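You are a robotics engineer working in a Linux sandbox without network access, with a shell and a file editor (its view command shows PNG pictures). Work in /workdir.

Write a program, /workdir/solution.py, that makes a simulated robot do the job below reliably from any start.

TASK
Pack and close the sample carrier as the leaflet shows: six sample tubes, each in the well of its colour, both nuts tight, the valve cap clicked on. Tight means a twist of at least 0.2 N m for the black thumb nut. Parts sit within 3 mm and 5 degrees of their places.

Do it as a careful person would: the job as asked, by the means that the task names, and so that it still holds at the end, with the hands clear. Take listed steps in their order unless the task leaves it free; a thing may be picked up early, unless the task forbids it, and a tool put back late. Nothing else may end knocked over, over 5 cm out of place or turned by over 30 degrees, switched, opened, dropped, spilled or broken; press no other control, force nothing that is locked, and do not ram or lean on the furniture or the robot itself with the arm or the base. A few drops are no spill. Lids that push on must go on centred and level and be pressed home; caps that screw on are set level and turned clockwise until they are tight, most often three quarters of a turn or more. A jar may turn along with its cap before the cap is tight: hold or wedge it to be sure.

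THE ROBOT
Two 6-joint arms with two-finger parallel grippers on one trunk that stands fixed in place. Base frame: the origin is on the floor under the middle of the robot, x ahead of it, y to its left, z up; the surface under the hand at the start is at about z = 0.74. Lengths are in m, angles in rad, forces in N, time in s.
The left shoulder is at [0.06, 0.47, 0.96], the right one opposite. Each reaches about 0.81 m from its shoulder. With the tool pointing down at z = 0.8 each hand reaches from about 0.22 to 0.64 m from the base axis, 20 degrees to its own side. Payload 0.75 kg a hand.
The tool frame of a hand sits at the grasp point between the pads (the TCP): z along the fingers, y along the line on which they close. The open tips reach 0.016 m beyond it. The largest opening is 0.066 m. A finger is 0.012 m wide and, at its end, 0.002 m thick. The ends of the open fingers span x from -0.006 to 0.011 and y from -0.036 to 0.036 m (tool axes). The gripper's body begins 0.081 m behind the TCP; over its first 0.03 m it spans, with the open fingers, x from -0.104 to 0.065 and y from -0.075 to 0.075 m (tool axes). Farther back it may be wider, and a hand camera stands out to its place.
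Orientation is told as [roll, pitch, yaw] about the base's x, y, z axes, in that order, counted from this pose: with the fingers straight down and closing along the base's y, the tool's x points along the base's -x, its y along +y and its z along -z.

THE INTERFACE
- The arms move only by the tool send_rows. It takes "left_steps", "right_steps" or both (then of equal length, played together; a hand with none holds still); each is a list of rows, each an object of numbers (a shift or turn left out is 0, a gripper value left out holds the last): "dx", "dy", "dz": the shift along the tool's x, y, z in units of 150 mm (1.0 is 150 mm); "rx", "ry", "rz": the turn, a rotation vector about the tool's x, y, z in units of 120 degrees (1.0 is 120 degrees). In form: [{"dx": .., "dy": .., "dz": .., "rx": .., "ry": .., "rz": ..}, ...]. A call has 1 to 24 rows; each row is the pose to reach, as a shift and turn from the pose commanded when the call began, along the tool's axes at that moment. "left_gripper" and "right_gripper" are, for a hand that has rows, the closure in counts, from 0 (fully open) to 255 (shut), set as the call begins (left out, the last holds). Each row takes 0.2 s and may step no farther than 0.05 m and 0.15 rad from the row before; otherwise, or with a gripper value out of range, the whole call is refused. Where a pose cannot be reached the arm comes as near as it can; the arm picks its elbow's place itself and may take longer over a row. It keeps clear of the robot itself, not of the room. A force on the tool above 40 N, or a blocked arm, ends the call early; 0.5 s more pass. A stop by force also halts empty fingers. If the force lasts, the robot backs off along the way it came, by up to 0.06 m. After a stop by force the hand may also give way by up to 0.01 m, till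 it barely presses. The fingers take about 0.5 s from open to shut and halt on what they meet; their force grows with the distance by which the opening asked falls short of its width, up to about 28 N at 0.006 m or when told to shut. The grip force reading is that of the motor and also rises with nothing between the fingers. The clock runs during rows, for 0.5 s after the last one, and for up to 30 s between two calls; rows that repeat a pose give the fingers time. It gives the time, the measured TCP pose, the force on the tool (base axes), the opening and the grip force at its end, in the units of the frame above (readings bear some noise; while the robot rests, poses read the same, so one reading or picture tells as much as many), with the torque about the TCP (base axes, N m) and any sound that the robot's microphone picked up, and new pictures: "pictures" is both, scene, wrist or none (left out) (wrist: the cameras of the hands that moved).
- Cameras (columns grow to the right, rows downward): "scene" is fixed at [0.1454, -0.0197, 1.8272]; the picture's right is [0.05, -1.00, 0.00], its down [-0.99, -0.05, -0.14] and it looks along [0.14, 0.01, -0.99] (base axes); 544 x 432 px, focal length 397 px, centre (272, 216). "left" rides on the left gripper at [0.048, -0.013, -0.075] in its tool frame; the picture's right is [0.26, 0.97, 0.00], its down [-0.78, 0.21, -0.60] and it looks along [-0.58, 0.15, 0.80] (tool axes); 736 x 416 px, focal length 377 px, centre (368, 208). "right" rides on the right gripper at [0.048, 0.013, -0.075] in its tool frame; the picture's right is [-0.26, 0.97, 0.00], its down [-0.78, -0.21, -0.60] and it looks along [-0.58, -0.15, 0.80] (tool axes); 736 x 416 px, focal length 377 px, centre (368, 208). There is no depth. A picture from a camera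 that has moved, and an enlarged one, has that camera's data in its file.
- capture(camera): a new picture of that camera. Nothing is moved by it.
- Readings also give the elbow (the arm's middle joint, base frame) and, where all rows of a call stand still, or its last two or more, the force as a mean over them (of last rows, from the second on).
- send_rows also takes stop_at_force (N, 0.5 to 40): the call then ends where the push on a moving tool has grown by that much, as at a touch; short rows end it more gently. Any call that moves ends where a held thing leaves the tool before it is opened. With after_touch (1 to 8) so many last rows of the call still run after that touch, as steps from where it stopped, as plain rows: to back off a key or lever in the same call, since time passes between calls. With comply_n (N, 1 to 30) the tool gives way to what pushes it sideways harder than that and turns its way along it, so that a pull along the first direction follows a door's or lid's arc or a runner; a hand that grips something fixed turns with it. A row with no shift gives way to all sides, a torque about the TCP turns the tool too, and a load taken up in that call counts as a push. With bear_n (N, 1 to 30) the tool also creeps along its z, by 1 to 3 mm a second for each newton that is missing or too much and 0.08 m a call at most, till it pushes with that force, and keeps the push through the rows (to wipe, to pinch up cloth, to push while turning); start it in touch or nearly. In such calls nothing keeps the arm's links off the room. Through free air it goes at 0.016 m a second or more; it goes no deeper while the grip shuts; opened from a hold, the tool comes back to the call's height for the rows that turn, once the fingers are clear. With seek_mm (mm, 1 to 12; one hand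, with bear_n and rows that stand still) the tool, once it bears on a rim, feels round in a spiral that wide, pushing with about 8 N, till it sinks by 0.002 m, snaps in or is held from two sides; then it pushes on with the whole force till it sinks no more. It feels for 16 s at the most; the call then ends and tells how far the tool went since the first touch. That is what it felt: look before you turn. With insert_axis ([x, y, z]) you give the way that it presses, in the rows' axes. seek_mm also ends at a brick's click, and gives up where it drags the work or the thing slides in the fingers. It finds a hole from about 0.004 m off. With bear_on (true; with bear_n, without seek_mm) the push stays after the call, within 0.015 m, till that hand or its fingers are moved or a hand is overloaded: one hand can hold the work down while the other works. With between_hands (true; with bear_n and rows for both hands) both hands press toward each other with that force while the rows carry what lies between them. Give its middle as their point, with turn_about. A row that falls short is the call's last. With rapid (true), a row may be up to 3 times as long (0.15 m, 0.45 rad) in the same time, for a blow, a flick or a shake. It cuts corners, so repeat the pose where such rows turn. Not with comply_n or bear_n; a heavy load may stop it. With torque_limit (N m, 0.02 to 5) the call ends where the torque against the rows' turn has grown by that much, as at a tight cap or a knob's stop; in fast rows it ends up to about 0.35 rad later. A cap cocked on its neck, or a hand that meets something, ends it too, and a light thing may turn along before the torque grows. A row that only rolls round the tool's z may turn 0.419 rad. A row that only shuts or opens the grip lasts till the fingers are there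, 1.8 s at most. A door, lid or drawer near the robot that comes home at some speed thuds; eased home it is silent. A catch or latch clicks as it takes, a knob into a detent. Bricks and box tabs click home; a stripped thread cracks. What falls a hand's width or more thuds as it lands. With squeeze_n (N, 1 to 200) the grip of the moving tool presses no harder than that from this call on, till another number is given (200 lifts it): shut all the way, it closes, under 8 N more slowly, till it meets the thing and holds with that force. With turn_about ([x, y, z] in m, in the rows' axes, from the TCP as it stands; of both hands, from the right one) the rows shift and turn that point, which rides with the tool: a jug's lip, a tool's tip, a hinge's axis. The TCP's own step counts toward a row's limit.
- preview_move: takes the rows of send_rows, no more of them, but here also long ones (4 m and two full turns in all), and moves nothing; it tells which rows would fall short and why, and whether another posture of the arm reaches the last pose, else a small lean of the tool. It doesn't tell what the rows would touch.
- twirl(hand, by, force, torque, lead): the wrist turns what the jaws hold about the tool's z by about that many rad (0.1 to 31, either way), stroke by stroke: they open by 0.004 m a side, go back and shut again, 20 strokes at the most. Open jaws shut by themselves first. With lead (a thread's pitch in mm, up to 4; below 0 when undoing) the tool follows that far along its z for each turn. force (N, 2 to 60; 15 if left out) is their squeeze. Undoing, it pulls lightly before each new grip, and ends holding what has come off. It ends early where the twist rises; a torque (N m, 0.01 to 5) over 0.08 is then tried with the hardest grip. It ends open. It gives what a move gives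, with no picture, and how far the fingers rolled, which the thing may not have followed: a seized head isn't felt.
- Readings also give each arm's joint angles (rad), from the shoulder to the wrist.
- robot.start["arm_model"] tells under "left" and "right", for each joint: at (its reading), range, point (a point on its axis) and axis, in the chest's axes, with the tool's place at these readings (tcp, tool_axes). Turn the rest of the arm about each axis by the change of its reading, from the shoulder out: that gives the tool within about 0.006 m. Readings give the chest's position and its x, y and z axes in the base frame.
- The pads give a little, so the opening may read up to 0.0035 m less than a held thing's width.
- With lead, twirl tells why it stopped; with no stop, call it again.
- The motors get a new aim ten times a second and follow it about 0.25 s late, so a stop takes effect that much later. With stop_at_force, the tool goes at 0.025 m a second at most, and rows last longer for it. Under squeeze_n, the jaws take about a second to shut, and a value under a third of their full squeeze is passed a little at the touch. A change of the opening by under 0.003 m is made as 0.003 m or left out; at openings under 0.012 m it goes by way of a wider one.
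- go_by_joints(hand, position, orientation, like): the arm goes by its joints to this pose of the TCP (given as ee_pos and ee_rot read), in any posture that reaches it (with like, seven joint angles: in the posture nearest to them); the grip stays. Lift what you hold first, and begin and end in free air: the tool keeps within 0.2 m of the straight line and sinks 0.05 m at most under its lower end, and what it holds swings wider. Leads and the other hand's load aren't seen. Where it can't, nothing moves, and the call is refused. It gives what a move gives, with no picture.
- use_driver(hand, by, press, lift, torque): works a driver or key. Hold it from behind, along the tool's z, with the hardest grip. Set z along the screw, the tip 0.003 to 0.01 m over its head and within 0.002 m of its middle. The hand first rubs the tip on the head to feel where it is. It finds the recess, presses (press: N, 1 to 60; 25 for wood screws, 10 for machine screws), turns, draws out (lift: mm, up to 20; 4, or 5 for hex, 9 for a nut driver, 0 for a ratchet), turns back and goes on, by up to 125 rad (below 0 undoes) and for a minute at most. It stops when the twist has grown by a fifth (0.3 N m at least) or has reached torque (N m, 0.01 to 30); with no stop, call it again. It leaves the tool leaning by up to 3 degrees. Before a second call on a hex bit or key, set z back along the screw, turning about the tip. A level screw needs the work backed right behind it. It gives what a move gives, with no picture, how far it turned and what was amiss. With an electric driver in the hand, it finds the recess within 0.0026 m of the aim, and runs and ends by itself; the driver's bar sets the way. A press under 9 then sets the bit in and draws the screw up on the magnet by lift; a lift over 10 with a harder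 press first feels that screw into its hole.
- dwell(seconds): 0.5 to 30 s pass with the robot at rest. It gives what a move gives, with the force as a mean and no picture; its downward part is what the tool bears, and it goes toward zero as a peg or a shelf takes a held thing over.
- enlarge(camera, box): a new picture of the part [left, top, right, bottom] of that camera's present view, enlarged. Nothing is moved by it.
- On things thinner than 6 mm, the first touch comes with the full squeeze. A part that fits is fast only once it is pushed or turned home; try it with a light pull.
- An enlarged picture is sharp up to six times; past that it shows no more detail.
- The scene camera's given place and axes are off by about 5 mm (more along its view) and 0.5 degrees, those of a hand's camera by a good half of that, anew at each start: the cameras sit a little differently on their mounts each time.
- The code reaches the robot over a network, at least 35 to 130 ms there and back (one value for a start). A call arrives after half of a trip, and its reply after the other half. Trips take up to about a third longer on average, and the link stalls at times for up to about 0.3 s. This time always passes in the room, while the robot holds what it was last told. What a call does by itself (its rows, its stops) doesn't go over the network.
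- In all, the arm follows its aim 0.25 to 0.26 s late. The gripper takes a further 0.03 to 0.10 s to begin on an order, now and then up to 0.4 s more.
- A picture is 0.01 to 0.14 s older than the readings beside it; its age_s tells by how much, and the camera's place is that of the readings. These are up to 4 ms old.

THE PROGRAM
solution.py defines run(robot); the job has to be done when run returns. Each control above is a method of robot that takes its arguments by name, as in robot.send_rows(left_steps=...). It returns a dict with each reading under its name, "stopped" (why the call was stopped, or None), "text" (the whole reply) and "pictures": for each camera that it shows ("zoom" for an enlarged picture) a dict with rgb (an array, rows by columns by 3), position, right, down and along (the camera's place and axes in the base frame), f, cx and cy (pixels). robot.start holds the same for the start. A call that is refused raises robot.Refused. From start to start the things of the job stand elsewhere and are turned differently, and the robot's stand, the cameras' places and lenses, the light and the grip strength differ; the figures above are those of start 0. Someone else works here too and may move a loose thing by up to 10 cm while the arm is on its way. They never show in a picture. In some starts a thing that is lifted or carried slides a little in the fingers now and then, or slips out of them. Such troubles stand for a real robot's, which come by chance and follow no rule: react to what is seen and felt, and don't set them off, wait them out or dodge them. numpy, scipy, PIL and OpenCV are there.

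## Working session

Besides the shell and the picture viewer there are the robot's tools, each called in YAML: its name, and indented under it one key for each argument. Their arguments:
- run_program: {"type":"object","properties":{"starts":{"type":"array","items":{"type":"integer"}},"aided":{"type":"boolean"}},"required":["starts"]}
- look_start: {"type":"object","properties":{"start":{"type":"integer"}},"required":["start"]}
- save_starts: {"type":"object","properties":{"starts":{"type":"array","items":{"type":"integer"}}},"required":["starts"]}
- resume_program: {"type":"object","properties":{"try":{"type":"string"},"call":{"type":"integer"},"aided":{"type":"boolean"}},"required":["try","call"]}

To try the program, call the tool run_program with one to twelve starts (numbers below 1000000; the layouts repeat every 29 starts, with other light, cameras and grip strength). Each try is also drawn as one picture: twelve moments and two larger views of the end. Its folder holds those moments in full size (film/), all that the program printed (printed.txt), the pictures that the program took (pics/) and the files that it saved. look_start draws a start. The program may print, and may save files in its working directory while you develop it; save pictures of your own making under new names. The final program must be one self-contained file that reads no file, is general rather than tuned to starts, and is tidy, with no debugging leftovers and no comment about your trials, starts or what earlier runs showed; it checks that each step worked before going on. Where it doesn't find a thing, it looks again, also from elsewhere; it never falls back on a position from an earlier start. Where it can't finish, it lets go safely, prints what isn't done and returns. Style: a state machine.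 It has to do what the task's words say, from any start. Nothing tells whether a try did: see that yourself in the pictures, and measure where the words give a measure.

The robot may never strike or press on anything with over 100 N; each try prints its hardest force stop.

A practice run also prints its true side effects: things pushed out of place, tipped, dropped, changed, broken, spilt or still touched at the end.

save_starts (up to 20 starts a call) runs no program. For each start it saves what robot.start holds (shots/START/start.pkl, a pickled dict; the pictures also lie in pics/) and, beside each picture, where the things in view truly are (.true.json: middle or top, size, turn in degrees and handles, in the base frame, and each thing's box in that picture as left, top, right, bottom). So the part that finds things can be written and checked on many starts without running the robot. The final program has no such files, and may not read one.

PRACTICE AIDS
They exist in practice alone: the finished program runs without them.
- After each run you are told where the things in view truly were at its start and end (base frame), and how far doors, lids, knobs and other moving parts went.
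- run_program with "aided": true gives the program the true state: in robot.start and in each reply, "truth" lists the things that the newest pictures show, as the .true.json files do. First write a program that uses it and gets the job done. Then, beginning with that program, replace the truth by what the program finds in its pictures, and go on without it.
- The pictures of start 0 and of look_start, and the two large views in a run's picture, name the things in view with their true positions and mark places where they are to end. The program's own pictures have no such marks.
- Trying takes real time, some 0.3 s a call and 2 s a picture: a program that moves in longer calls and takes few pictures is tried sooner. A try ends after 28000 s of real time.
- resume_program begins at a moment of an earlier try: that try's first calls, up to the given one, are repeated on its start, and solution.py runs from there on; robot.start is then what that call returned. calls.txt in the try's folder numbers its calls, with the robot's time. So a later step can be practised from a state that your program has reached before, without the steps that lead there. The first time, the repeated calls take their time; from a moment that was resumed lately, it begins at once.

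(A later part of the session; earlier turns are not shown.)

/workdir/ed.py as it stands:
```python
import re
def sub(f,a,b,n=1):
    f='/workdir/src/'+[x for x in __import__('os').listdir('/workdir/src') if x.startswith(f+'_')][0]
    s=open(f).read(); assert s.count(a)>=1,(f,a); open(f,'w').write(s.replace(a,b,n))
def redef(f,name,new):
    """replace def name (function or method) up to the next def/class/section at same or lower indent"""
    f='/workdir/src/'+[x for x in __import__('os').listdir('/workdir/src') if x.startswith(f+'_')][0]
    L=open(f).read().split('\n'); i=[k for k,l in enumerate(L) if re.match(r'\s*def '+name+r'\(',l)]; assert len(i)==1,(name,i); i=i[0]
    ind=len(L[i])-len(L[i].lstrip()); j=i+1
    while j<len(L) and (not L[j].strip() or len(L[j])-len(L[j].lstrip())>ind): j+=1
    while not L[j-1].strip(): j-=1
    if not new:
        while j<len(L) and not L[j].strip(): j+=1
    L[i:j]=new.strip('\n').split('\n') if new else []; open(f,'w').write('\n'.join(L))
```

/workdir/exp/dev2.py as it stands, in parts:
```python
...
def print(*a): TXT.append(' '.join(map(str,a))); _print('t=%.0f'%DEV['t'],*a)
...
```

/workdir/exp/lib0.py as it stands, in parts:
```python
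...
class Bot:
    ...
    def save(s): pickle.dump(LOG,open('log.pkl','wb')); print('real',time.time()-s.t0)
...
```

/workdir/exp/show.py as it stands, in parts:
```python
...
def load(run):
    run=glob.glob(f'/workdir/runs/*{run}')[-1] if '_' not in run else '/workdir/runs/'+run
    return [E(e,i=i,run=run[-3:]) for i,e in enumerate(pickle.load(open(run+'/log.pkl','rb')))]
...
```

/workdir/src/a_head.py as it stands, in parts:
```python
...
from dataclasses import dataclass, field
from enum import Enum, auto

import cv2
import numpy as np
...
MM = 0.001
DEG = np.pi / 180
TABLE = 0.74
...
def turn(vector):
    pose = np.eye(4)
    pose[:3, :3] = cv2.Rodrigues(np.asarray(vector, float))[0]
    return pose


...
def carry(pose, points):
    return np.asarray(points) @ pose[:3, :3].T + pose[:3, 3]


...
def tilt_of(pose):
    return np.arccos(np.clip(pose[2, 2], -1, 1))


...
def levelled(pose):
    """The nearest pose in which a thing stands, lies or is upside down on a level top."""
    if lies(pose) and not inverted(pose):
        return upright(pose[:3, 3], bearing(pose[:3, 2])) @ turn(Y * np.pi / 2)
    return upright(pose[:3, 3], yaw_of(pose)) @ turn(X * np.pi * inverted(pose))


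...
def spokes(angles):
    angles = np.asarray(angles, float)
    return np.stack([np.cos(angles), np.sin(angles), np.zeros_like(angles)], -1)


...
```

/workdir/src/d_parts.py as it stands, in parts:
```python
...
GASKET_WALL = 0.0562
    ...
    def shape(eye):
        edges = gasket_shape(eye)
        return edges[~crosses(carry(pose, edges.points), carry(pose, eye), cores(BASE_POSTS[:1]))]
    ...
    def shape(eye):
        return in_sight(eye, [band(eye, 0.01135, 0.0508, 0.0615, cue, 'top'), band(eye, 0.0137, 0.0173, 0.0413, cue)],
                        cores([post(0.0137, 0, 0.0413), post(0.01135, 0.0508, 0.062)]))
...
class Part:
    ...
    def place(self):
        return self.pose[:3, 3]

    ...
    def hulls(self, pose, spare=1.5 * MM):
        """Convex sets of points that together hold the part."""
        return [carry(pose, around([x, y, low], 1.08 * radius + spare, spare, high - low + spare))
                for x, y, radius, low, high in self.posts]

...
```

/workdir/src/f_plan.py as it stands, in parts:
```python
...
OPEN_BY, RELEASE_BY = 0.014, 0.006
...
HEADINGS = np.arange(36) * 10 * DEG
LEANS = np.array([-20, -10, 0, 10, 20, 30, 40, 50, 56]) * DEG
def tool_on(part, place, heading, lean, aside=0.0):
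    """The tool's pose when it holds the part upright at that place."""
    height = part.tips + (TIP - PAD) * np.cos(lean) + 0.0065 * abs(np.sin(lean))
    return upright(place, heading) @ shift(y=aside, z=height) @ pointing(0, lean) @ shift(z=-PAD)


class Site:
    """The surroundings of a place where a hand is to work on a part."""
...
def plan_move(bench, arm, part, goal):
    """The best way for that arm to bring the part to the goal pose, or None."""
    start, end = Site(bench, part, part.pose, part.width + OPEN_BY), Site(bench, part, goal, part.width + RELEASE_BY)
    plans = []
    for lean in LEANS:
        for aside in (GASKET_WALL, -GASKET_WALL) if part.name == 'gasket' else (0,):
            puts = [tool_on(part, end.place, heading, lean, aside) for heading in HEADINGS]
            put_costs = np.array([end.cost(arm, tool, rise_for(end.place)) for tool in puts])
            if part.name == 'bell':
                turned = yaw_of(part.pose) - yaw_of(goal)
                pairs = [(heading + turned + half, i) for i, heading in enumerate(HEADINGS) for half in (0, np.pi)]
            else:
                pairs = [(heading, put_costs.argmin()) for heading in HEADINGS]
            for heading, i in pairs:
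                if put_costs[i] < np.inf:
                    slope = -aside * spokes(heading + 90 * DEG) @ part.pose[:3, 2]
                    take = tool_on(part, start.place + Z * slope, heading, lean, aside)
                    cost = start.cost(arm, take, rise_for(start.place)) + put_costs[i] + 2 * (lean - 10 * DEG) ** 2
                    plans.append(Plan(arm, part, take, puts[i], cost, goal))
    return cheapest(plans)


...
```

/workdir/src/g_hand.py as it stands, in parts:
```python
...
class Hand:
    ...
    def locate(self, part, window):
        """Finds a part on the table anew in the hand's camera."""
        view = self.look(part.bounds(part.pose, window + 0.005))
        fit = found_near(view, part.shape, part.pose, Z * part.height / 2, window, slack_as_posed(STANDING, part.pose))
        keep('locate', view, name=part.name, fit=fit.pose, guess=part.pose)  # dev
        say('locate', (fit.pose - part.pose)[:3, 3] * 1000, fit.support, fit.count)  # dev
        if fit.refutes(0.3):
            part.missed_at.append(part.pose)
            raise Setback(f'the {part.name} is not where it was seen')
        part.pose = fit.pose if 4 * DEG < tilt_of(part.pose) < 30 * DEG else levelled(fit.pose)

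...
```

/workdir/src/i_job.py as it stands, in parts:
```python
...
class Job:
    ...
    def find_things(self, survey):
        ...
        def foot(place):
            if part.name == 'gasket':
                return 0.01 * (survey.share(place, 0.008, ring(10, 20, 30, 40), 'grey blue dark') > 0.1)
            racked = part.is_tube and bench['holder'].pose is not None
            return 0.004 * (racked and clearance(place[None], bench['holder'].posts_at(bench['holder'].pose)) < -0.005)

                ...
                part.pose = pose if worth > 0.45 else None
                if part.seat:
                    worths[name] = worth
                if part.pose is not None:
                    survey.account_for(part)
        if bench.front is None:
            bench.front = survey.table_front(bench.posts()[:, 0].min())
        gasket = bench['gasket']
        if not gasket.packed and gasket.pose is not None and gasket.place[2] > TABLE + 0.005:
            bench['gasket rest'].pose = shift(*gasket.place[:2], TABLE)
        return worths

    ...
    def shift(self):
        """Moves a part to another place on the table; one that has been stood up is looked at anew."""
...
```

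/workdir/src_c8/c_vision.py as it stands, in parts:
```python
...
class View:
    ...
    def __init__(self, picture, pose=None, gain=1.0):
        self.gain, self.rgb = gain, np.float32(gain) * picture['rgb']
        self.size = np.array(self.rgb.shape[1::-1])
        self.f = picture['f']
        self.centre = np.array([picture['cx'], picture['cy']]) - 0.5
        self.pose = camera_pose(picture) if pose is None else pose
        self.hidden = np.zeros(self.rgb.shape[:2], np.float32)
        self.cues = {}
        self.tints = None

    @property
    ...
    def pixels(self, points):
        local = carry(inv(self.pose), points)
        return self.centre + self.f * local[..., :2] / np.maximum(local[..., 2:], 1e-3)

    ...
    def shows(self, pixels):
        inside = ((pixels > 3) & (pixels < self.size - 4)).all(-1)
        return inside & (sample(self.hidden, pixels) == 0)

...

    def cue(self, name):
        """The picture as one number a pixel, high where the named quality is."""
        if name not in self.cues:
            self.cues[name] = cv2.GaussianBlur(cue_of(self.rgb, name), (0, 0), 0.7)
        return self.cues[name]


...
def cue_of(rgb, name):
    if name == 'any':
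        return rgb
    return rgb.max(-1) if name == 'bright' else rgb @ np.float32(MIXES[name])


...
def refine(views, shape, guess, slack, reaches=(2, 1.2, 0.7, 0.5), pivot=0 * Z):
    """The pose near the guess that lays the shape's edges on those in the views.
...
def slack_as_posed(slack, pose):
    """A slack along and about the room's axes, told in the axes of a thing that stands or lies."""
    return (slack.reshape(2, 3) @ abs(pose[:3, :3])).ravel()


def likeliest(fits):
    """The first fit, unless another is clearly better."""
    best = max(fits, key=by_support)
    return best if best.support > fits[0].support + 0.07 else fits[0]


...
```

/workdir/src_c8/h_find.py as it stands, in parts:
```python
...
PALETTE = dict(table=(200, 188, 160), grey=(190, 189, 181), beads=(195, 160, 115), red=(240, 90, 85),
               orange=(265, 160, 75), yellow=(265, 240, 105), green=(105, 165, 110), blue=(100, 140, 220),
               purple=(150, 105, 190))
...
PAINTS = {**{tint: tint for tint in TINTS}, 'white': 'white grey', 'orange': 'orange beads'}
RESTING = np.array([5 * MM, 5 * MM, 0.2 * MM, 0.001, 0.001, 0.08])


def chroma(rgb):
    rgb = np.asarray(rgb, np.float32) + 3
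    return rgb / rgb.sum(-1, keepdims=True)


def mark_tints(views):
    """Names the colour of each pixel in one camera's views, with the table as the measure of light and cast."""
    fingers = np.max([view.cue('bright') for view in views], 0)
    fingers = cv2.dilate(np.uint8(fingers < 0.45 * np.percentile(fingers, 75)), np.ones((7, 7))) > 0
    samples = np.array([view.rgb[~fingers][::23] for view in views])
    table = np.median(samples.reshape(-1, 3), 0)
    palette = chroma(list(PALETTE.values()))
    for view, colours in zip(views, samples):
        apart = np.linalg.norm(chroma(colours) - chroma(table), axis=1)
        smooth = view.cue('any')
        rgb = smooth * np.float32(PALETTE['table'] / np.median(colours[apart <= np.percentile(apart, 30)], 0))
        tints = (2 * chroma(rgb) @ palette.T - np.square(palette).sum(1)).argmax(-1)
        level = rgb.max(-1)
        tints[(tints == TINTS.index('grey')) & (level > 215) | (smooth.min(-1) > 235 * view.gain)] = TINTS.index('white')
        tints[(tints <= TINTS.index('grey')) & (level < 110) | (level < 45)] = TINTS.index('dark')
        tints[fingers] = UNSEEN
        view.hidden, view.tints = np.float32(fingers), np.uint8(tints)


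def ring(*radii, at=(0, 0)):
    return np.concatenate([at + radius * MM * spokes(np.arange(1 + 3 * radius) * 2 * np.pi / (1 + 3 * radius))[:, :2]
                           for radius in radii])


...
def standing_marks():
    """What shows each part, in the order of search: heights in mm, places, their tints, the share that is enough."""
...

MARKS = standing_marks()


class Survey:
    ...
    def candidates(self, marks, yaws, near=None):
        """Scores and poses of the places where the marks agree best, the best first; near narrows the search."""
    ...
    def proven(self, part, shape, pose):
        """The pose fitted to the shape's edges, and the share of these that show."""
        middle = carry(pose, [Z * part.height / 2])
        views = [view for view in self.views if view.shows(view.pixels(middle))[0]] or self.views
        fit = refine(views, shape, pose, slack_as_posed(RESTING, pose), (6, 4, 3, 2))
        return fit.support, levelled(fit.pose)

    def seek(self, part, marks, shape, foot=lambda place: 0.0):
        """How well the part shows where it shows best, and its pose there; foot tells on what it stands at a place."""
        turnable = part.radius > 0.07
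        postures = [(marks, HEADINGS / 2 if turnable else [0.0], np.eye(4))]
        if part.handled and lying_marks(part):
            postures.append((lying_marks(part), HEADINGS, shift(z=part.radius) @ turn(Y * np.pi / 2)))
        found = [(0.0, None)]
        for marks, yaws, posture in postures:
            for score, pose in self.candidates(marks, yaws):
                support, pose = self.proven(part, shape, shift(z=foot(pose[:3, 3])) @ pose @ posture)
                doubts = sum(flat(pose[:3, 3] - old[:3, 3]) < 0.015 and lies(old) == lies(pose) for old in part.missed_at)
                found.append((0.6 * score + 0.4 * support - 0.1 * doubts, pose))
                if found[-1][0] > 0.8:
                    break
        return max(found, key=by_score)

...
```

```bash
cd /workdir; cat src/b_arm.py; cat exp/show.py; cat exp/full.py
```

```text
# ---------------------------------------------------------------- the arms

ELBOW = np.array([0.05955, 0.0, 0.3])
UPPER_ARM, ELBOW_OFFSET = np.linalg.norm(ELBOW), np.arctan2(ELBOW[0], ELBOW[2])
FOREARM, HAND = 0.3, 0.1997
JOINT_LOW = np.array([-2.2, -1.7, 0.62, -1.5, 0.22, -2.9])
JOINT_HIGH = np.array([2.2, 1.15, 2.7, 1.5, 2.1, 2.9])
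SHAKE_LOOSE = np.array([0.004, 0, 0, 0.008, 0.006, 0.012])
FULL_GAP = 0.066
DOWN = turn(Y * np.pi)
ERROR_SIZES = np.r_[[1.2 * DEG] * 3, [3 * DEG] * 3, [4 * MM] * 3, [0.4 * DEG] * 3, [4 * MM] * 3, [0.3 * DEG] * 3]


def links(q):
    upper = turn(Z * q[0]) @ turn(Y * q[1])
    fore = upper @ shift(*ELBOW) @ turn(Y * q[2])
    wrist = fore @ shift(z=FOREARM) @ turn(Z * q[3])
    return upper, fore, wrist, wrist @ turn(Y * q[4]) @ turn(Z * q[5]) @ shift(z=HAND)


def forward(q):
    return links(q)[3]


def inverse(pose):
    wrist = pose[:3, 3] - HAND * pose[:3, 2]
    bend = np.arccos(np.clip((wrist @ wrist - UPPER_ARM ** 2 - FOREARM ** 2) / (2 * UPPER_ARM * FOREARM), -1, 1))
    slope = np.arctan2(flat(wrist), wrist[2]) - np.arctan2(FOREARM * np.sin(bend), UPPER_ARM + FOREARM * np.cos(bend))
    swing = np.arctan2(wrist[1], wrist[0])
    rest = (turn(Y * -(slope + bend)) @ turn(Z * -swing) @ pose)[:3, :3]
    return np.array([swing, slope - ELBOW_OFFSET, bend + ELBOW_OFFSET, np.arctan2(rest[1, 2], rest[0, 2]),
                     np.arccos(np.clip(rest[2, 2], -1, 1)), np.arctan2(rest[2, 1], -rest[2, 0])])


def joint_axes(q):
    upper, fore, wrist, tool = links(q)
    axes = np.array([Z, upper[:3, 1], upper[:3, 1], fore[:3, 2], wrist[:3, 1], tool[:3, 2]])
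    return axes, np.array([0 * Z, 0 * Z, fore[:3, 3]] + [wrist[:3, 3]] * 3), tool


def sag_and_friction(q, load):
    """How far each soft joint hangs past its aim, and how far it trails it while it moves."""
    axes, pivots, tool = joint_axes(q)
    masses = [(0.8, 0.7 * pivots[2], 2), (0.55, pivots[2] + 0.14 * axes[3], 3), (0.15, pivots[3], 3),
              (0.75, carry(tool, [-0.015, 0, -0.11]), 6), (load, tool[:3, 3], 6)]
    torque = np.zeros(6)
    for mass, centre, borne_by in masses:
        arm = centre - pivots[:borne_by]
        torque[:borne_by] += 9.81 * mass * (arm[:, 0] * axes[:borne_by, 1] - arm[:, 1] * axes[:borne_by, 0])
    friction = np.array([6.0, 1.6, 4.5, 2.5, 3.0, 6.0]) + np.array([0, 1.55, 1.55, 0, 0, 0]) * abs(torque)
    return torque * [0, 2.9, 3.0, 8, 8, 0] / 1000, friction / 1000


class Arm:
    """One arm. Poses are true ones: the errors of its readings are learnt from pictures."""

    def __init__(self, link, side):
        self.link, self.side = link, side
        self.sign = 1 if side == 'left' else -1
        self.shoulder = np.array([0.06, 0.47 * self.sign, 0.96])
        self.errors = np.zeros(18)
        self.ordered = None
        self.way = np.zeros(6)
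        self.trim = np.zeros(6)
        self.load = 0.0
        self.astray = False
        self.goal = self.pose
        self.told_lens = inv(self.pose) @ camera_pose(link.reply['pictures'][side])

    @property
    def q(self):
        """Joint readings, sharpened with the finer reading of the tool's place."""
        reply = self.link.reply
        q = np.array(reply[self.side + '_joint angles'])[[0, 1, 3, 4, 5, 6]] * np.where([1, 0, 0, 1, 0, 1], -self.sign, 1)
        axes, pivots, tool = joint_axes(q)
        lever = np.cross(axes, tool[:3, 3] - pivots)
        miss = reply[self.side + '_ee_pos'] - self.shoulder - tool[:3, 3]
        return q + np.linalg.solve(lever @ lever.T + 0.04 * np.eye(6), lever @ miss)

    @property
    def pose(self):
        return self.tool_at(self.q)

    @property
    def gap(self):
        return self.link.reply[self.side + '_finger_gap']

    def mount(self, errors):
        return shift(*self.shoulder) @ twist(errors[6:12])

    def tool_at(self, q, errors=None):
        errors = self.errors if errors is None else errors
        return self.mount(errors) @ forward(q + errors[:6])

    def lens(self, errors=None):
        """The hand camera in the tool's frame."""
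        return self.told_lens @ twist((self.errors if errors is None else errors)[12:])

    def camera(self, q, errors=None):
        return self.tool_at(q, errors) @ self.lens(errors)

    def joints(self, pose):
        return inverse(inv(self.mount(self.errors)) @ pose) - self.errors[:6]

    def margin(self, pose):
        """How far the pose is inside the joints' useful range (rad); below zero it is out of reach."""
        q = self.joints(pose)
        return float(np.minimum(q - JOINT_LOW, JOINT_HIGH - q).min())

    def link_blocks(self):
        """Points round the upper arm and round the forearm."""
        joints = joint_axes(self.q + self.errors[:6])[1][1:4] + self.shoulder
        ball = 0.042 * np.r_[spokes(np.arange(6) * 60 * DEG), [Z, -Z]]
        return [np.r_[first + ball, second + ball] for first, second in zip(joints, joints[1:])]

    def heading_to(self, place):
        return bearing(place - self.shoulder)

    def as_read(self, q):
        return shift(*self.shoulder) @ forward(q)

    def jump(self, pose):
        """Goes through free air to a pose, which also tells anew what the motors are aiming at."""
        q = self.joints(pose)
        aim = self.as_read(q - sag_and_friction(q, self.load)[0])
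        self.link.call('go_by_joints', hand=self.side, position=aim[:3, 3].tolist(),
                       orientation=Rotation.from_matrix((aim @ inv(DOWN))[:3, :3]).as_euler('xyz').tolist())
        self.ordered, self.goal, self.way, self.trim, self.astray = aim, pose, np.zeros(6), np.zeros(6), False

    def back_off(self, rise):
        """Rises from wherever the arm was stopped, away from the other one if need be, and takes up its aim anew."""
        for way in (Z * rise, *[0.03 * Z + 0.04 * self.sign * Y] * 4):
            step = way @ self.pose[:3, :3] / 0.15
            self.link.call('send_rows', **{self.side + '_steps': [dict(zip(('dx', 'dy', 'dz'), (step * share).tolist()))
                                                                  for share in (0.25, 0.5, 0.75, 1, 1)]})
            self.astray = True
            with suppress(Setback):
                return self.jump(self.pose)
        raise Setback(f'the {self.side} arm does not come free')

    def send(self, aims, gap=None, **options):
        """Plays poses (as the readings would give them) as rows, with the fingers going to that gap."""
        if gap is not None:
            options[self.side + '_gripper'] = int(round(255 * np.clip(1 - gap / FULL_GAP, 0, 1)))
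        rows, last = [], self.ordered
        for aim in aims:
            step = untwist(inv(last) @ aim)
            count = int(max(np.linalg.norm(step[:3]) / 0.048, np.linalg.norm(step[3:]) / 0.145)) + 1
            rows += [blend(last, aim, (i + 1) / count) for i in range(count)]
            last = aim
        while rows:
            steps = [untwist(inv(self.ordered) @ row) / np.repeat([0.15, 120 * DEG], 3) for row in rows[:24]]
            count = next((i for i, step in enumerate(steps) if np.linalg.norm(step[3:]) > 1), len(steps))
            options[self.side + '_steps'] = [dict(zip(('dx', 'dy', 'dz', 'rx', 'ry', 'rz'), step.tolist()))
                                             for step in steps[:count]]
            reply = self.link.call('send_rows', **options)
            self.ordered, rows = rows[count - 1], rows[count:]
            if reply['stopped']:
                self.astray = True
                raise Stopped(reply['stopped'])

    def aims_for(self, path):
        """Leads each joint along a list of joint angles by its sag and its friction."""
        aims, last = [], self.joints(self.goal)
        for q in path:
            self.way = np.clip(self.way + (q - last) / 0.0015, -1, 1)
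            sag, friction = sag_and_friction(q, self.load)
            aims.append(self.as_read(q - sag + self.way * friction + self.trim))
            last = q
        self.goal = self.tool_at(last)
        return aims

    def straight(self, last, poses, pace):
        """Joint angles along straight lines through the poses, pace metres apart, the last ones twice."""
        path = []
        for pose in poses:
            step = untwist(inv(last) @ pose)
            count = int(max(np.linalg.norm(step[:3]) / pace, np.linalg.norm(step[3:]) / 0.12)) + 1
            path += [self.joints(blend(last, pose, (i + 1) / count)) for i in range(count)]
            last = pose
        return path + path[-1:]

    def line(self, *poses, pace=0.02):
        self.send(self.aims_for(self.straight(self.goal, poses, pace)))

    def swing(self, pose, pace=0.035):
        """A long move, eased at both ends: straight if the arm can do that, else by the joints."""
        first, last = self.joints(self.goal), self.joints(pose)
        count = int(1.2 * max(np.linalg.norm(pose[:3, 3] - self.goal[:3, 3]) / pace, abs(last - first).max() / 0.13)) + 2
        shares = np.linspace(0, 1, count + 1)[1:]
        shares -= 0.08 * np.sin(2 * np.pi * shares)
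        by_joints = (last - first) @ [1, 0, 0, 0, 0, -1]
        spin = by_joints + wrapped(yaw_of(pose @ inv(self.goal)) - by_joints)
        unspun = spun(pose, -spin)
        poses = [spun(blend(self.goal, unspun, share), share * spin) for share in shares]
        path = np.array([self.joints(step) for step in poses])
        if min(map(self.margin, poses)) < -0.08 or abs(np.diff([first, *path], axis=0)).max() > 0.3:
            path = first + shares[:, None] * (last - first)
        self.trim = np.zeros(6)
        self.send(self.aims_for([*path, last]))
        if np.linalg.norm(self.miss(0 * Z)) > 0.035:
            self.astray = True
            raise Stopped(f'the {self.side} arm did not get where it was sent')

    def miss(self, point):
        """How far a point that rides with the tool is from where it was sent."""
        return carry(self.pose, point) - carry(self.goal, point)

    def settle(self, pose, points, tolerance, rise=0.008):
        """Comes down to the pose until the points that ride with the tool are that near their places.

        The joints stick, so each try starts afresh from a little way off in all of them.
        """
        for attempt in range(6):
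            away = self.joints(shift(z=rise) @ pose) + SHAKE_LOOSE
            self.send(self.aims_for([away] * 2 + self.straight(self.tool_at(away), [pose], 0.004)))
            miss = max(flat(self.miss(point)) for point in points)
            if miss < tolerance * (1 + attempt / 4):
                break
            self.trim += (0.9 if attempt == 0 else 0.5) * np.clip(self.joints(pose) - self.q, -0.015, 0.015)
        say('settle', attempt, miss * 1000)  # dev

    def grip(self, gap, rows=4, **options):
        self.send([self.ordered] * rows, gap, **options)
        return self.gap


class Link:
    """The calls to the robot, and its latest readings."""

    def __init__(self, robot):
        self.robot, self.reply, self.clicks = robot, robot.start, 0

    def call(self, name, **arguments):
        try:
            reply = getattr(self.robot, name)(**arguments)
        except self.robot.Refused as refusal:
            raise Setback(f'{name} was refused: {refusal}')
        if 'left_ee_pos' in reply:
            self.reply = reply
            self.clicks += any(sound in reply['text'] for sound in ('snap', 'click'))
        spy(name, reply)  # dev
        return reply

# usage: show.py run[,run] filter [cols] [max]; filter is a python expr on e,i,tag,name
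from full import *
from PIL import Image
class E(dict):
    def __missing__(e,k):
        if k!='v': raise KeyError(k)
        rgb=cv2.imdecode(e['jpg'],1); rgb=rgb[...,::-1] if e.get('bgr') else rgb; v=View(dict(rgb=rgb,f=e['f'],cx=e['c'][0],cy=e['c'][1]),e['pose'].copy())
        v.hidden=np.unpackbits(e['hidden'])[:v.hidden.size].reshape(v.hidden.shape).astype(np.float32); e['v']=v; return v
def load(run):
    run=glob.glob(f'/workdir/runs/*{run}')[-1] if '_' not in run else '/workdir/runs/'+run
    return [E(e,i=i,run=run[-3:]) for i,e in enumerate(pickle.load(open(run+'/log.pkl','rb')))]
def draw(v,sets):
    im=np.clip(v.rgb,0,255).astype(np.uint8).copy()
    for uv,c in sets:
        for u in uv:
            if np.isfinite(u).all() and abs(u).max()<5000: cv2.circle(im,(int(round(u[0]*16)),int(round(u[1]*16))),18,c,-1,cv2.LINE_AA,4)
    return im
def sheet(ims,n,f='/workdir/v/a.png',W=1800):
    h=max(i.shape[0] for i in ims);w=max(i.shape[1] for i in ims); M=np.zeros((h*((len(ims)+n-1)//n),w*n,3),np.uint8)
    for k,i in enumerate(ims): M[k//n*h:k//n*h+i.shape[0],k%n*w:k%n*w+i.shape[1]]=i
    if M.shape[1]>W: M=cv2.resize(M,None,fx=W/M.shape[1],fy=W/M.shape[1],interpolation=cv2.INTER_AREA)
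    Image.fromarray(M).save(f)
P={p.name:p.shape for p in all_parts()}; P.update(carrier=carrier_shape(STUDS[0]+Z*.029),knob=knob_shape)
def over(e,fit=None):
    v=e['v']; sets=[]; fit=e.get('fit') if fit is None else fit
    if fit is not None and P[e['name']]:
        sh=P[e['name']]; sets=[(traced(v,sh,fit)[1],(0,255,255))]
    im=draw(v,sets)
    cs,_=cv2.findContours(np.uint8(v.hidden>0),cv2.RETR_LIST,cv2.CHAIN_APPROX_SIMPLE); cv2.drawContours(im,cs,-1,(255,0,255),1)
    cv2.putText(im,f"{e['run']} #{e['i']} {e['tag']} {e.get('name','')}",(5,20),0,.7,(255,0,0),2); return im
if __name__=='__main__':
    ims=[]
    for run in sys.argv[1].split(','):
        L=load(run)
        for i,e in enumerate(L):
            tag=e['tag']; name=e.get('name',''); n=len(L); r=e['run']
            if 'jpg' in e and len(ims)<40 and eval(sys.argv[2]): ims.append(over(e))
    print(len(ims)); c=int(sys.argv[3]) if len(sys.argv)>3 else 3; sheet(ims[:int(sys.argv[4]) if len(sys.argv)>4 else 12],c,W=min(1800,520*c))
import sys,pickle,time,json; sys.path.insert(0,'/workdir/exp')
import glob
exec(''.join(open(f).read() for f in sorted(glob.glob('/workdir/src/[a-i]_*.py'))))
np.set_printoptions(precision=1,suppress=True,linewidth=200)
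cv2.setNumThreads(1)
UNITS=np.repeat([1000,1/DEG],3)
def say(*a): pass
def keep(*a,**k): pass
class FA(Arm):
    def __init__(s,side): s.side=side; s.sign=1 if side=='left' else -1; s.shoulder=np.array([.06,.47*s.sign,.96]); s.errors=np.zeros(18)
def fakejob():
    j=Job.__new__(Job); j.arms={s:FA(s) for s in('left','right')}; j.bench=Bench(); j.hands={s:Hand(a,None,j.bench) for s,a in j.arms.items()}
    j.left,j.right=j.hands.values(); j.calibrated=True; j.tight=False; j.part=j.plan=None; j.strokes={}; j.tally=Counter(); return j
NAMES={'carrier base':'base','gasket ring':'gasket','desiccant cartridge':'desiccant','keeper disc':'keeper','carrier bell':'bell','sample holder':'holder'}
```

```bash
cd /workdir; awk '$2>230' runs/036_start254/calls.txt | awk '{printf "%s:%s:%s ", $1,$2,substr($4,1,3)}' | head -c 3500; echo; ls runs/036_start254/film; cat runs/036_start254/pics/482_zoom.json | head -c 600
```

```text
150:235.0:sen 151:236.5:sen 152:238.9:sen 153:239.0:enl 154:240.3:sen 155:241.3:sen 156:243.1:sen 157:244.9:sen 158:245.0:enl 159:246.5:sen 160:248.9:sen 161:250.5:sen 162:252.5:sen 163:254.1:sen 164:254.9:go_ 165:257.4:sen 166:262.6:sen 167:264.0:sen 168:266.6:sen 169:266.7:enl 170:268.1:sen 171:268.2:enl 172:269.7:sen 173:269.8:enl 174:271.2:sen 175:271.3:enl 176:272.8:sen 177:272.9:enl 178:274.3:sen 179:274.4:enl 180:275.8:sen 181:275.9:enl 182:277.4:sen 183:277.5:enl 184:281.6:sen 185:282.4:sen 186:285.8:sen 187:285.9:enl 188:287.4:sen 189:287.4:enl 190:288.9:sen 191:289.0:enl 192:290.4:sen 193:290.5:enl 194:291.9:sen 195:292.1:enl 196:293.5:sen 197:293.6:enl 198:295.0:sen 199:295.1:enl 200:296.5:sen 201:296.6:enl 202:300.9:sen 203:304.4:sen 204:308.8:sen 205:308.9:enl 206:310.0:sen 207:314.8:sen 208:314.9:enl 209:321.1:sen 210:322.0:sen 211:327.2:sen 212:328.0:sen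 213:330.4:sen 214:330.5:enl 215:334.0:sen 216:335.8:sen 217:337.4:sen 218:337.5:enl 219:338.9:sen 220:341.4:sen 221:343.0:sen 222:343.8:go_ 223:345.2:sen 224:347.8:sen 225:353.1:sen 226:354.3:sen 227:356.9:sen 228:357.0:enl 229:358.4:sen 230:358.5:enl 231:360.0:sen 232:360.1:enl 233:361.5:sen 234:361.6:enl 235:363.0:sen 236:363.1:enl 237:364.6:sen 238:364.7:enl 239:366.1:sen 240:366.2:enl 241:367.6:sen 242:367.7:enl 243:371.8:sen 244:372.6:sen 245:376.1:sen 246:376.2:enl 247:377.6:sen 248:377.7:enl 249:379.1:sen 250:379.2:enl 251:380.7:sen 252:380.8:enl 253:382.2:sen 254:382.3:enl 255:383.7:sen 256:383.8:enl 257:385.3:sen 258:385.4:enl 259:386.8:sen 260:386.9:enl 261:391.2:sen 262:394.6:sen 263:397.7:sen 264:397.8:enl 265:399.2:sen 266:399.3:enl 267:400.7:sen 268:400.8:enl 269:402.3:sen 270:402.4:enl 271:403.8:sen 272:403.9:enl 273:405.3:sen 274:405.4:enl 275:406.9:sen 276:407.0:enl 277:408.4:sen 278:408.5:enl 279:413.0:sen 280:413.8:sen 281:416.6:sen 282:416.8:enl 283:418.2:sen 284:418.3:enl 285:419.7:sen 286:419.8:enl 287:421.3:sen 288:421.4:enl 289:422.8:sen 290:422.9:enl 291:424.3:sen 292:424.4:enl 293:425.9:sen 294:426.0:enl 295:427.4:sen 296:427.5:enl 297:431.8:sen 298:436.7:sen 299:441.1:sen 300:441.2:enl 301:442.3:sen 302:447.1:sen 303:447.2:enl 304:453.5:sen 305:454.4:sen 306:459.6:sen 307:460.4:sen 308:462.9:sen 309:462.9:enl 310:466.6:sen 311:468.4:sen 312:470.0:sen 313:470.1:enl 314:471.6:sen 315:473.4:sen 316:475.2:sen 317:477.8:sen 318:479.4:sen 319:480.2:go_ 320:481.7:sen 321:484.3:sen 322:489.5:sen 323:490.7:sen 324:493.4:sen 325:493.5:enl 326:494.9:sen 327:495.0:enl 328:496.4:sen 329:496.6:enl 330:498.0:sen 331:498.1:enl 332:499.5:sen 333:499.6:enl 334:501.1:sen 335:501.1:enl 336:502.6:sen 337:502.7:enl 338:504.1:sen 339:504.2:enl 340:508.3:sen 341:509.1:sen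 342:512.6:sen 343:512.7:enl 344:514.1:sen 345:514.2:enl 346:515.7:sen 347:515.8:enl 348:517.2:sen 349:517.3:enl 350:518.7:sen 351:518.8:enl 352:520.2:sen 353:520.4:enl 354:521.9:sen 355:522.0:enl 356:523.4:sen 357:523.5:enl 358:527.8:sen 359:531.5:sen 360:534.5:sen 361:534.6:enl 362:536.0:sen 363:536.1:enl 364:537.5:sen 365:537.6:enl 366:539.1:sen 367:539.2:enl 368:540.6:sen 369:540.7:enl 370:542.1:sen 371:542.2:enl 372:543.7:sen 373:543.8:enl 374:545.2:sen 375:545.3:enl 376:549.8:sen 377:550.6:sen 378:553.4:sen 379:553.5:enl 380:555.0:sen 381:555.1:enl 382:556.5:sen 383:556.6:enl 384:558.0:sen 385:558.1:enl 386:559.5:sen 387:559.7:enl 388:561.1:sen 389:561.2:enl 390:562.6:sen 391:562.7:enl 392:564.1:sen 393:564.2:enl 394:568.6:sen 395:573.2:sen 396:575.2:sen 397:575.3:enl 398:576.8:sen 399:576.9:enl 
00_0s.png
01_26s.png
02_66s.png
03_96s.png
04_122s.png
05_156s.png
06_205s.png
07_254s.png
08_321s.png
09_398s.png
10_520s.png
11_628s.png
{"position": [0.3006, -0.1416, 0.953], "right": [-0.9968, 0.0013, 0.079], "down": [0.0613, 0.6435, 0.763], "along": [-0.0499, 0.7655, -0.6416], "f": 1476.4, "cx": 485.4, "cy": 650.4, "age_s": 0.049}
```

View /workdir/runs/036_start254/film.png

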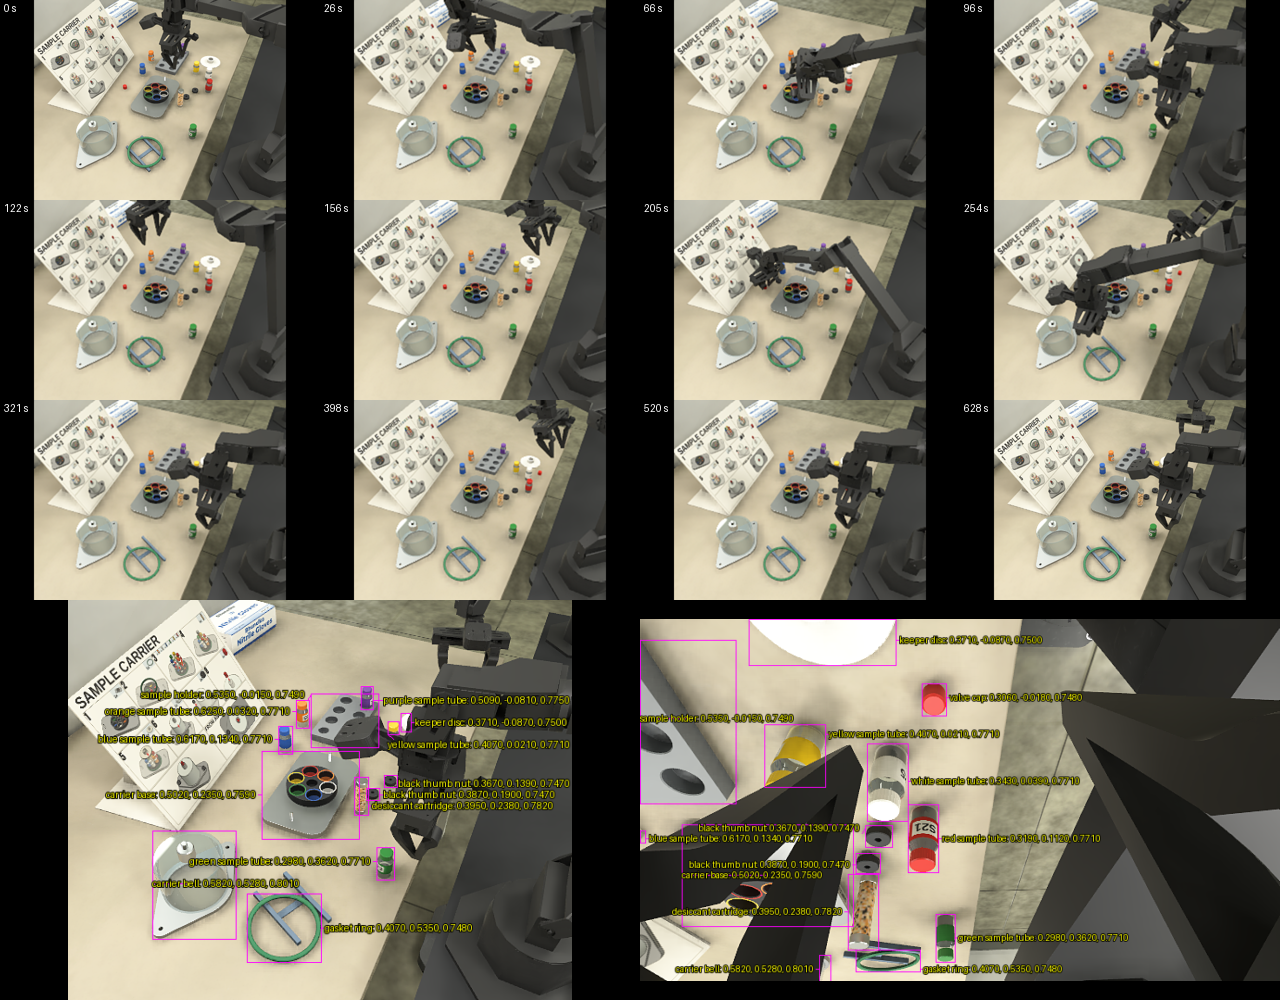

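```bash
cd /workdir; python3 -c "
from PIL import Image
import glob
fs=['153','158','214','218','309','313']
ims=[Image.open(f'runs/036_start254/pics/{f}_zoom.png') for f in fs]
print([i.size for i in ims])
w,h=ims[0].size
M=Image.new('RGB',(w*2,h*3))
for k,i in enumerate(ims): M.paste(i,(k%2*w,k//2*h))
M.resize((1400,int(1400*h*3/(2*w)))).save('v/a.png')
"; ls runs/036_start254/pics | sed -n 80,100p
```

```text
104_zoom.png
106_zoom.json
106_zoom.png
108_zoom.json
108_zoom.png
110_zoom.json
110_zoom.png
115_zoom.json
115_zoom.png
118_zoom.json
118_zoom.png
120_zoom.json
120_zoom.png
122_zoom.json
122_zoom.png
124_zoom.json
124_zoom.png
126_zoom.json
126_zoom.png
128_zoom.json
128_zoom.pngTraceback (most recent call last):
  File "<string>", line 5, in <module>
    ims=[Image.open(f'runs/036_start254/pics/{f}_zoom.png') for f in fs]
         ~~~~~~~~~~^^^^^^^^^^^^^^^^^^^^^^^^^^^^^^^^^^^^^^^^
    fp = builtins.open(filename, "rb")
FileNotFoundError: [Errno 2] No such file or directory: 'runs/036_start254/pics/153_zoom.png'
```

```bash
cd /workdir; ls runs/036_start254/pics | grep png | sed 's/_zoom.png//' | tr '\n' ' '; echo; grep enlarge runs/036_start254/calls.txt | awk '{printf "%s ",$1}'
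```

```text
000_left.png 000_right.png 000_scene.png 006 008 010 012 015 017 019 021 026 029 031 034 036 039 041 044 046 049 056 059 061 064 066 069 074 076 079 081 083 085 088 090 095 097 099 102 104 106 108 110 115 118 120 122 124 126 128 131 135 138 140 142 144 146 148 151 156 160 168 181 187 199 202 204 206 208 210 212 214 219 221 223 225 227 229 231 233 238 241 248 252 264 266 268 270 272 274 276 278 283 285 287 289 291 293 295 297 302 304 306 308 310 312 314 316 320 322 325 327 329 331 333 335 339 343 349 354 367 369 371 373 375 377 379 381 385 387 389 391 393 396 398 400 404 406 408 410 412 414 416 418 423 425 427 429 431 433 435 437 441 443 445 448 450 452 454 456 460 462 464 466 468 470 472 474 479 482 
5 7 9 11 13 15 17 19 22 24 26 28 30 32 34 36 38 40 45 47 49 51 53 55 59 61 63 65 67 69 71 73 77 79 81 83 85 87 89 91 95 97 99 101 103 105 107 109 113 115 117 119 121 123 125 127 131 135 142 153 158 169 171 173 175 177 179 181 183 187 189 191 193 195 197 199 201 205 208 214 218 228 230 232 234 236 238 240 242 246 248 250 252 254 256 258 260 264 266 268 270 272 274 276 278 282 284 286 288 290 292 294 296 300 303 309 313 325 327 329 331 333 335 337 339 343 345 347 349 351 353 355 357 361 363 365 367 369 371 373 375 379 381 383 385 387 389 391 393 397 399 401 403 405 407 409 411 415 417 419 421 423 425 427 429 433 436 
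```

```bash
cd /workdir; python3 -c "
from PIL import Image
import glob
fs=['181','187','248','252','349','354']
ims=[Image.open(f'runs/036_start254/pics/{f}_zoom.png') for f in fs]
print([i.size for i in ims])
w,h=ims[0].size
M=Image.new('RGB',(w*2,h*3))
for k,i in enumerate(ims): M.paste(i,(k%2*w,k//2*h))
M.resize((1400,int(1400*h*3/(2*w)))).save('v/a.png')
"
```

```text
[(736, 416), (736, 416), (736, 416), (736, 416), (736, 416), (736, 416)]
```

View /workdir/v/a.png

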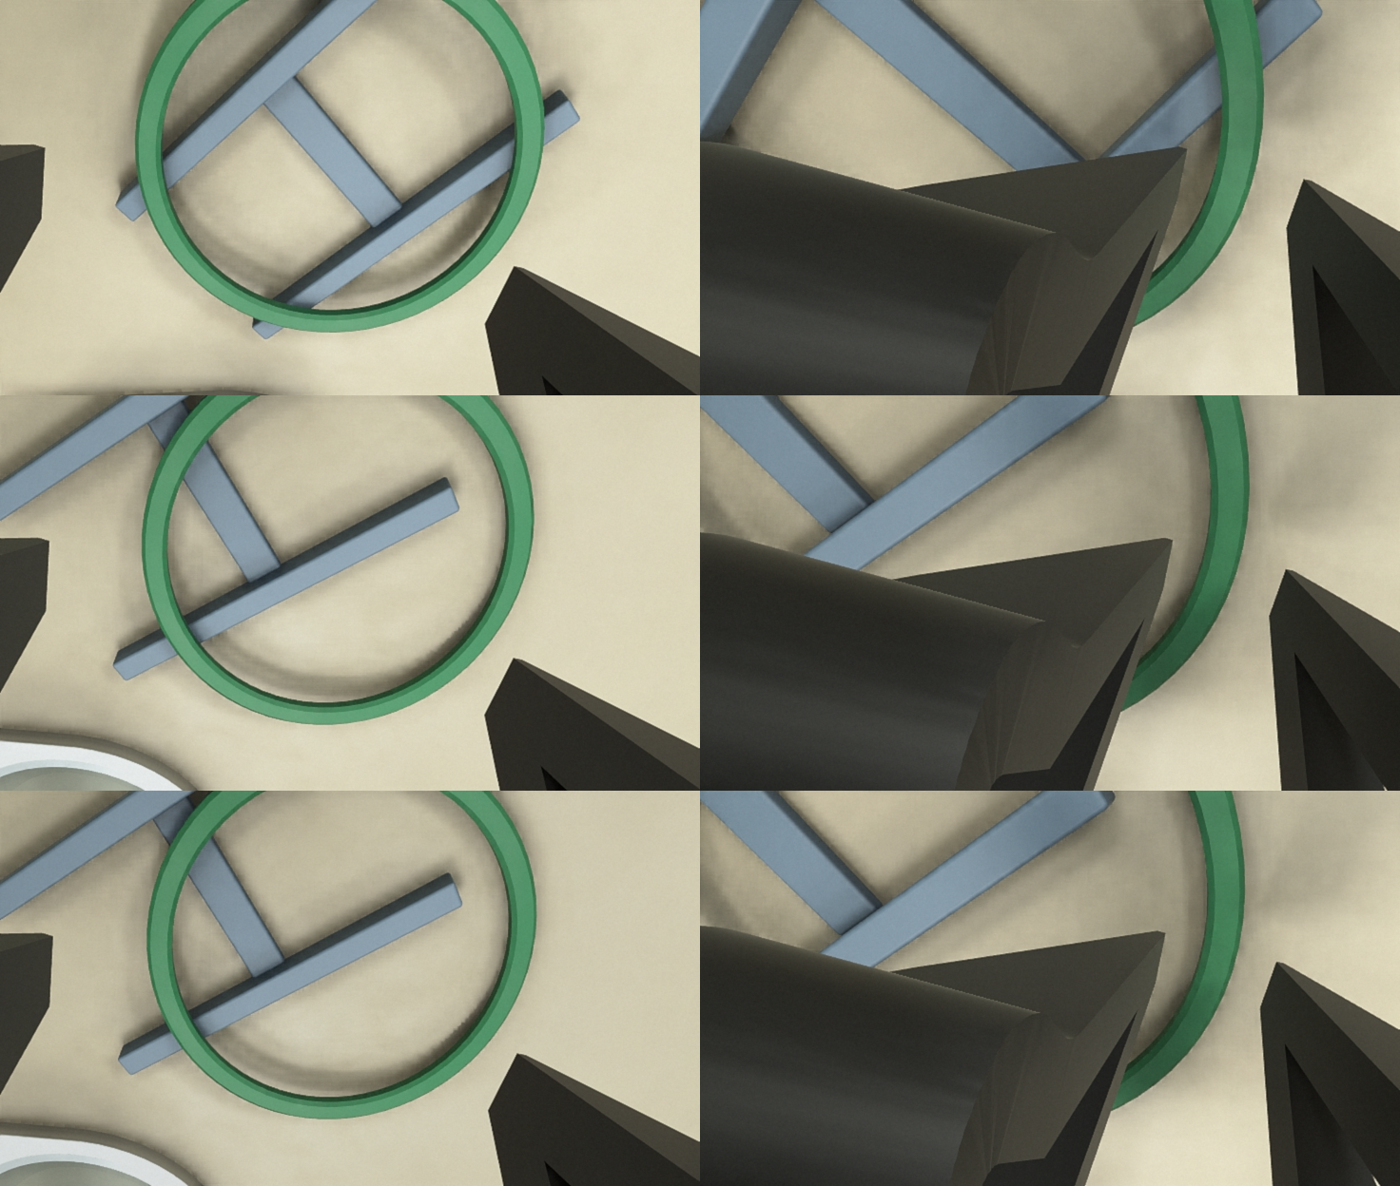

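```bash
cd /workdir; cp -r src src_c9; cat > /tmp/e1.py <<'EOF'
import sys; sys.path.insert(0,'/workdir/exp'); sys.path.insert(0,'/workdir')
from ed import *
sub('a', "from enum import Enum, auto\n", "from enum import Enum, auto\nfrom functools import lru_cache\n")
sub('c', """        self.gain, self.rgb = gain, np.float32(gain) * picture['rgb']
        self.size = np.array(self.rgb.shape[1::-1])""", """        self.gain, self.raw = gain, picture['rgb']
        self.size = np.array(self.raw.shape[1::-1])""")
sub('c', """        self.hidden = np.zeros(self.rgb.shape[:2], np.float32)
        self.cues = {}
        self.tints = None
""", """        self.hidden = np.zeros(self.raw.shape[:2], np.float32)
        self.tints = None

    @property
    def rgb(self):
        return np.float32(self.gain) * self.raw
""")
sub('c', """    def cue(self, name):
        \"\"\"The picture as one number a pixel, high where the named quality is.\"\"\"
        if name not in self.cues:
            self.cues[name] = cv2.GaussianBlur(cue_of(self.rgb, name), (0, 0), 0.7)
        return self.cues[name]
""", """    @lru_cache(16)
    def cue(self, name):
        \"\"\"The picture as one number a pixel, high where the named quality is.\"\"\"
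        return cv2.GaussianBlur(cue_of(self.rgb, name), (0, 0), 0.7)
""")
sub('h', """    palette = chroma(list(PALETTE.values()))
""", """    palette, hidden = chroma(list(PALETTE.values())), np.float32(fingers)
""")
sub('h', "view.hidden, view.tints = np.float32(fingers), np.uint8(tints)", "view.hidden, view.tints = hidden, np.uint8(tints)")
sub('h', """RESTING = np.array([5 * MM, 5 * MM, 0.2 * MM, 0.001, 0.001, 0.08])
""", """RESTING = np.array([5 * MM, 5 * MM, 0.2 * MM, 0.001, 0.001, 0.08])
ASKEW = np.array([5 * MM, 5 * MM, 5 * MM, 0.1, 0.1, 0.08])
""")
sub('h', """MARKS = standing_marks()
""", """def propped_marks(posture):
    \"\"\"The same for the gasket in a posture that is tipped about y.\"\"\"
    arcs = [carry(posture, GASKET_WALL * spokes(np.r_[arc, -arc]) + Z * 0.004) for arc in np.arange(1, 180, 3).reshape(4, -1) * DEG]
    return [(arc[:, 2].mean() / MM, arc[:, :2], 'green', 0.7) for arc in arcs] + [(posture[2, 3] / MM, ring(30, 80), 'not green', 1)]


MARKS = standing_marks()
""")
sub('h', """        \"\"\"The pose fitted to the shape's edges, and the share of these that show.\"\"\"
        middle = carry(pose, [Z * part.height / 2])
        views = [view for view in self.views if view.shows(view.pixels(middle))[0]] or self.views
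        fit = refine(views, shape, pose, slack_as_posed(RESTING, pose), (6, 4, 3, 2))
        return fit.support, levelled(fit.pose)
""", """        \"\"\"The pose fitted to the shape's edges, and the share of these that show; a wide part may have fallen askew.\"\"\"
        middle, level = carry(pose, [Z * part.height / 2]), levelled(pose)
        views = [view for view in self.views if view.shows(view.pixels(middle))[0]] or self.views
        fit = refine(views, shape, level, slack_as_posed(RESTING, level), (6, 4, 3, 2))
        if part.handled and part.radius > 0.04:
            askew = refine(views, shape, pose, ASKEW, (12, 9, 6, 4, 3, 2))
            if likeliest([fit, askew]) is askew:
                gap = np.min(part.hulls(askew.pose, 0), (0, 1))[2] - TABLE
                return askew.support, shift(z=-gap * (gap < 0.004)) @ askew.pose
        return fit.support, levelled(fit.pose)
""")
sub('h', """        found = [(0.0, None)]
        for marks, yaws, posture in postures:
            for score, pose in self.candidates(marks, yaws):
                support, pose = self.proven(part, shape, shift(z=foot(pose[:3, 3])) @ pose @ posture)
""", """        for tilt in np.array([0, 8, 16, 26]) * DEG if part.handled and part.name == 'gasket' else ():
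            propped = shift(z=GASKET_WALL * np.sin(tilt)) @ turn(Y * tilt)
            postures.append((propped_marks(propped), HEADINGS[::3], propped))
        found = [(0.0, None)]
        for marks, yaws, posture in postures:
            for score, pose in self.candidates(marks, yaws):
                support, pose = self.proven(part, shape, shift(z=foot(pose[:3, 3])) @ pose @ posture)
""")
sub('f', """                    slope = -aside * spokes(heading + 90 * DEG) @ part.pose[:3, 2]
                    take = tool_on(part, start.place + Z * slope, heading, lean, aside)
""", """                    grip = aside * spokes(heading + 90 * DEG) + Z * part.tips
                    take = tool_on(part, start.place + carry(tipped, grip) - grip, heading, lean, aside)
""")
sub('f', """    start, end = Site(bench, part, part.pose, part.width + OPEN_BY), Site(bench, part, goal, part.width + RELEASE_BY)
    plans = []
    for lean in LEANS:""", """    start, end = Site(bench, part, part.pose, part.width + OPEN_BY), Site(bench, part, goal, part.width + RELEASE_BY)
    plans, tipped = [], turn(np.cross(Z, part.pose[:3, 2]))
    for lean in LEANS:""")
sub('g', "part.pose = fit.pose if 4 * DEG < tilt_of(part.pose) < 30 * DEG else levelled(fit.pose)", "part.pose = fit.pose if 2 * DEG < tilt_of(part.pose) < 45 * DEG else levelled(fit.pose)")
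sub('i', "if not gasket.packed and gasket.pose is not None and gasket.place[2] > TABLE + 0.005:", "if not gasket.handled and gasket.pose is not None and gasket.place[2] > TABLE + 0.005:")
EOF
python3 /tmp/e1.py; grep -n "\.rgb\|\.cues" src/*.py | cut -c1-150; python3 -c "
import pickle,glob
s=pickle.load(open(glob.glob('shots/*/start.pkl')[0],'rb')); print(s['pictures']['left']['rgb'].dtype)"; cat exp/b8.py | head -30
```

```text
src/c_vision.py:61:        return cv2.GaussianBlur(cue_of(self.rgb, name), (0, 0), 0.7)
src/c_vision.py:92:        return Edges(self.points[keep], self.along[keep], self.outward[keep], self.cues[keep])
src/c_vision.py:187:    falls = steps_across(view, edges.cues, trials, normals) * view.shows(trials)
src/c_vision.py:265:    falls = steps_across(view, edges.cues[few], pixels[few, None] + shifts, normals[few], stride)
src/e_eyes.py:10:        self.gains = {side: np.clip(190 / np.percentile(frame.rgb[..., 1], 80), 1, 2) for side, frame in self.frames.items()}
src/h_find.py:24:    samples = np.array([view.rgb[~fingers][::23] for view in views])
src/i_job.py:119:                    colours = np.median(sample(view.rgb, view.pixels(carry(wells, rims))), 1)
uint8
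from b7 import *
rng=np.random.default_rng(1)
for d in sorted(glob.glob('/workdir/runs/03[24]_*'))[int(sys.argv[1])::2]:
    L=load(os.path.basename(d)); S=surveys(L)
    for k,(st,c) in enumerate(S):
        if k==0 and len(S)>1 or k>3: continue
        vs=sum(views_of(c)[:2],[]); su=Survey(vs); base=Bench().base; base.pose=old=st['parts']['base']['pose']; t=time.time()
        s,p=su.follow(base); a=rng.uniform(0,7); base.pose=shift(*.09*spokes(a))@old; t1=time.time(); s2,p2=su.follow(base)
        print(d[-3:],k,'bell' if st['parts']['bell']['packed'] else '    ','%.2f moved %.1f %.1f (%.1fs) | displaced: %.2f off %.1f %.1f (%.1fs)'%(s,flat(p[:3,3]-old[:3,3])*1000,wrapped(yaw_of(p)-yaw_of(old))/DEG,t1-t,s2,flat(p2[:3,3]-p[:3,3])*1000,wrapped(yaw_of(p2)-yaw_of(p))/DEG,time.time()-t1),flush=True)
        for e in c: e.pop('v',0)
```

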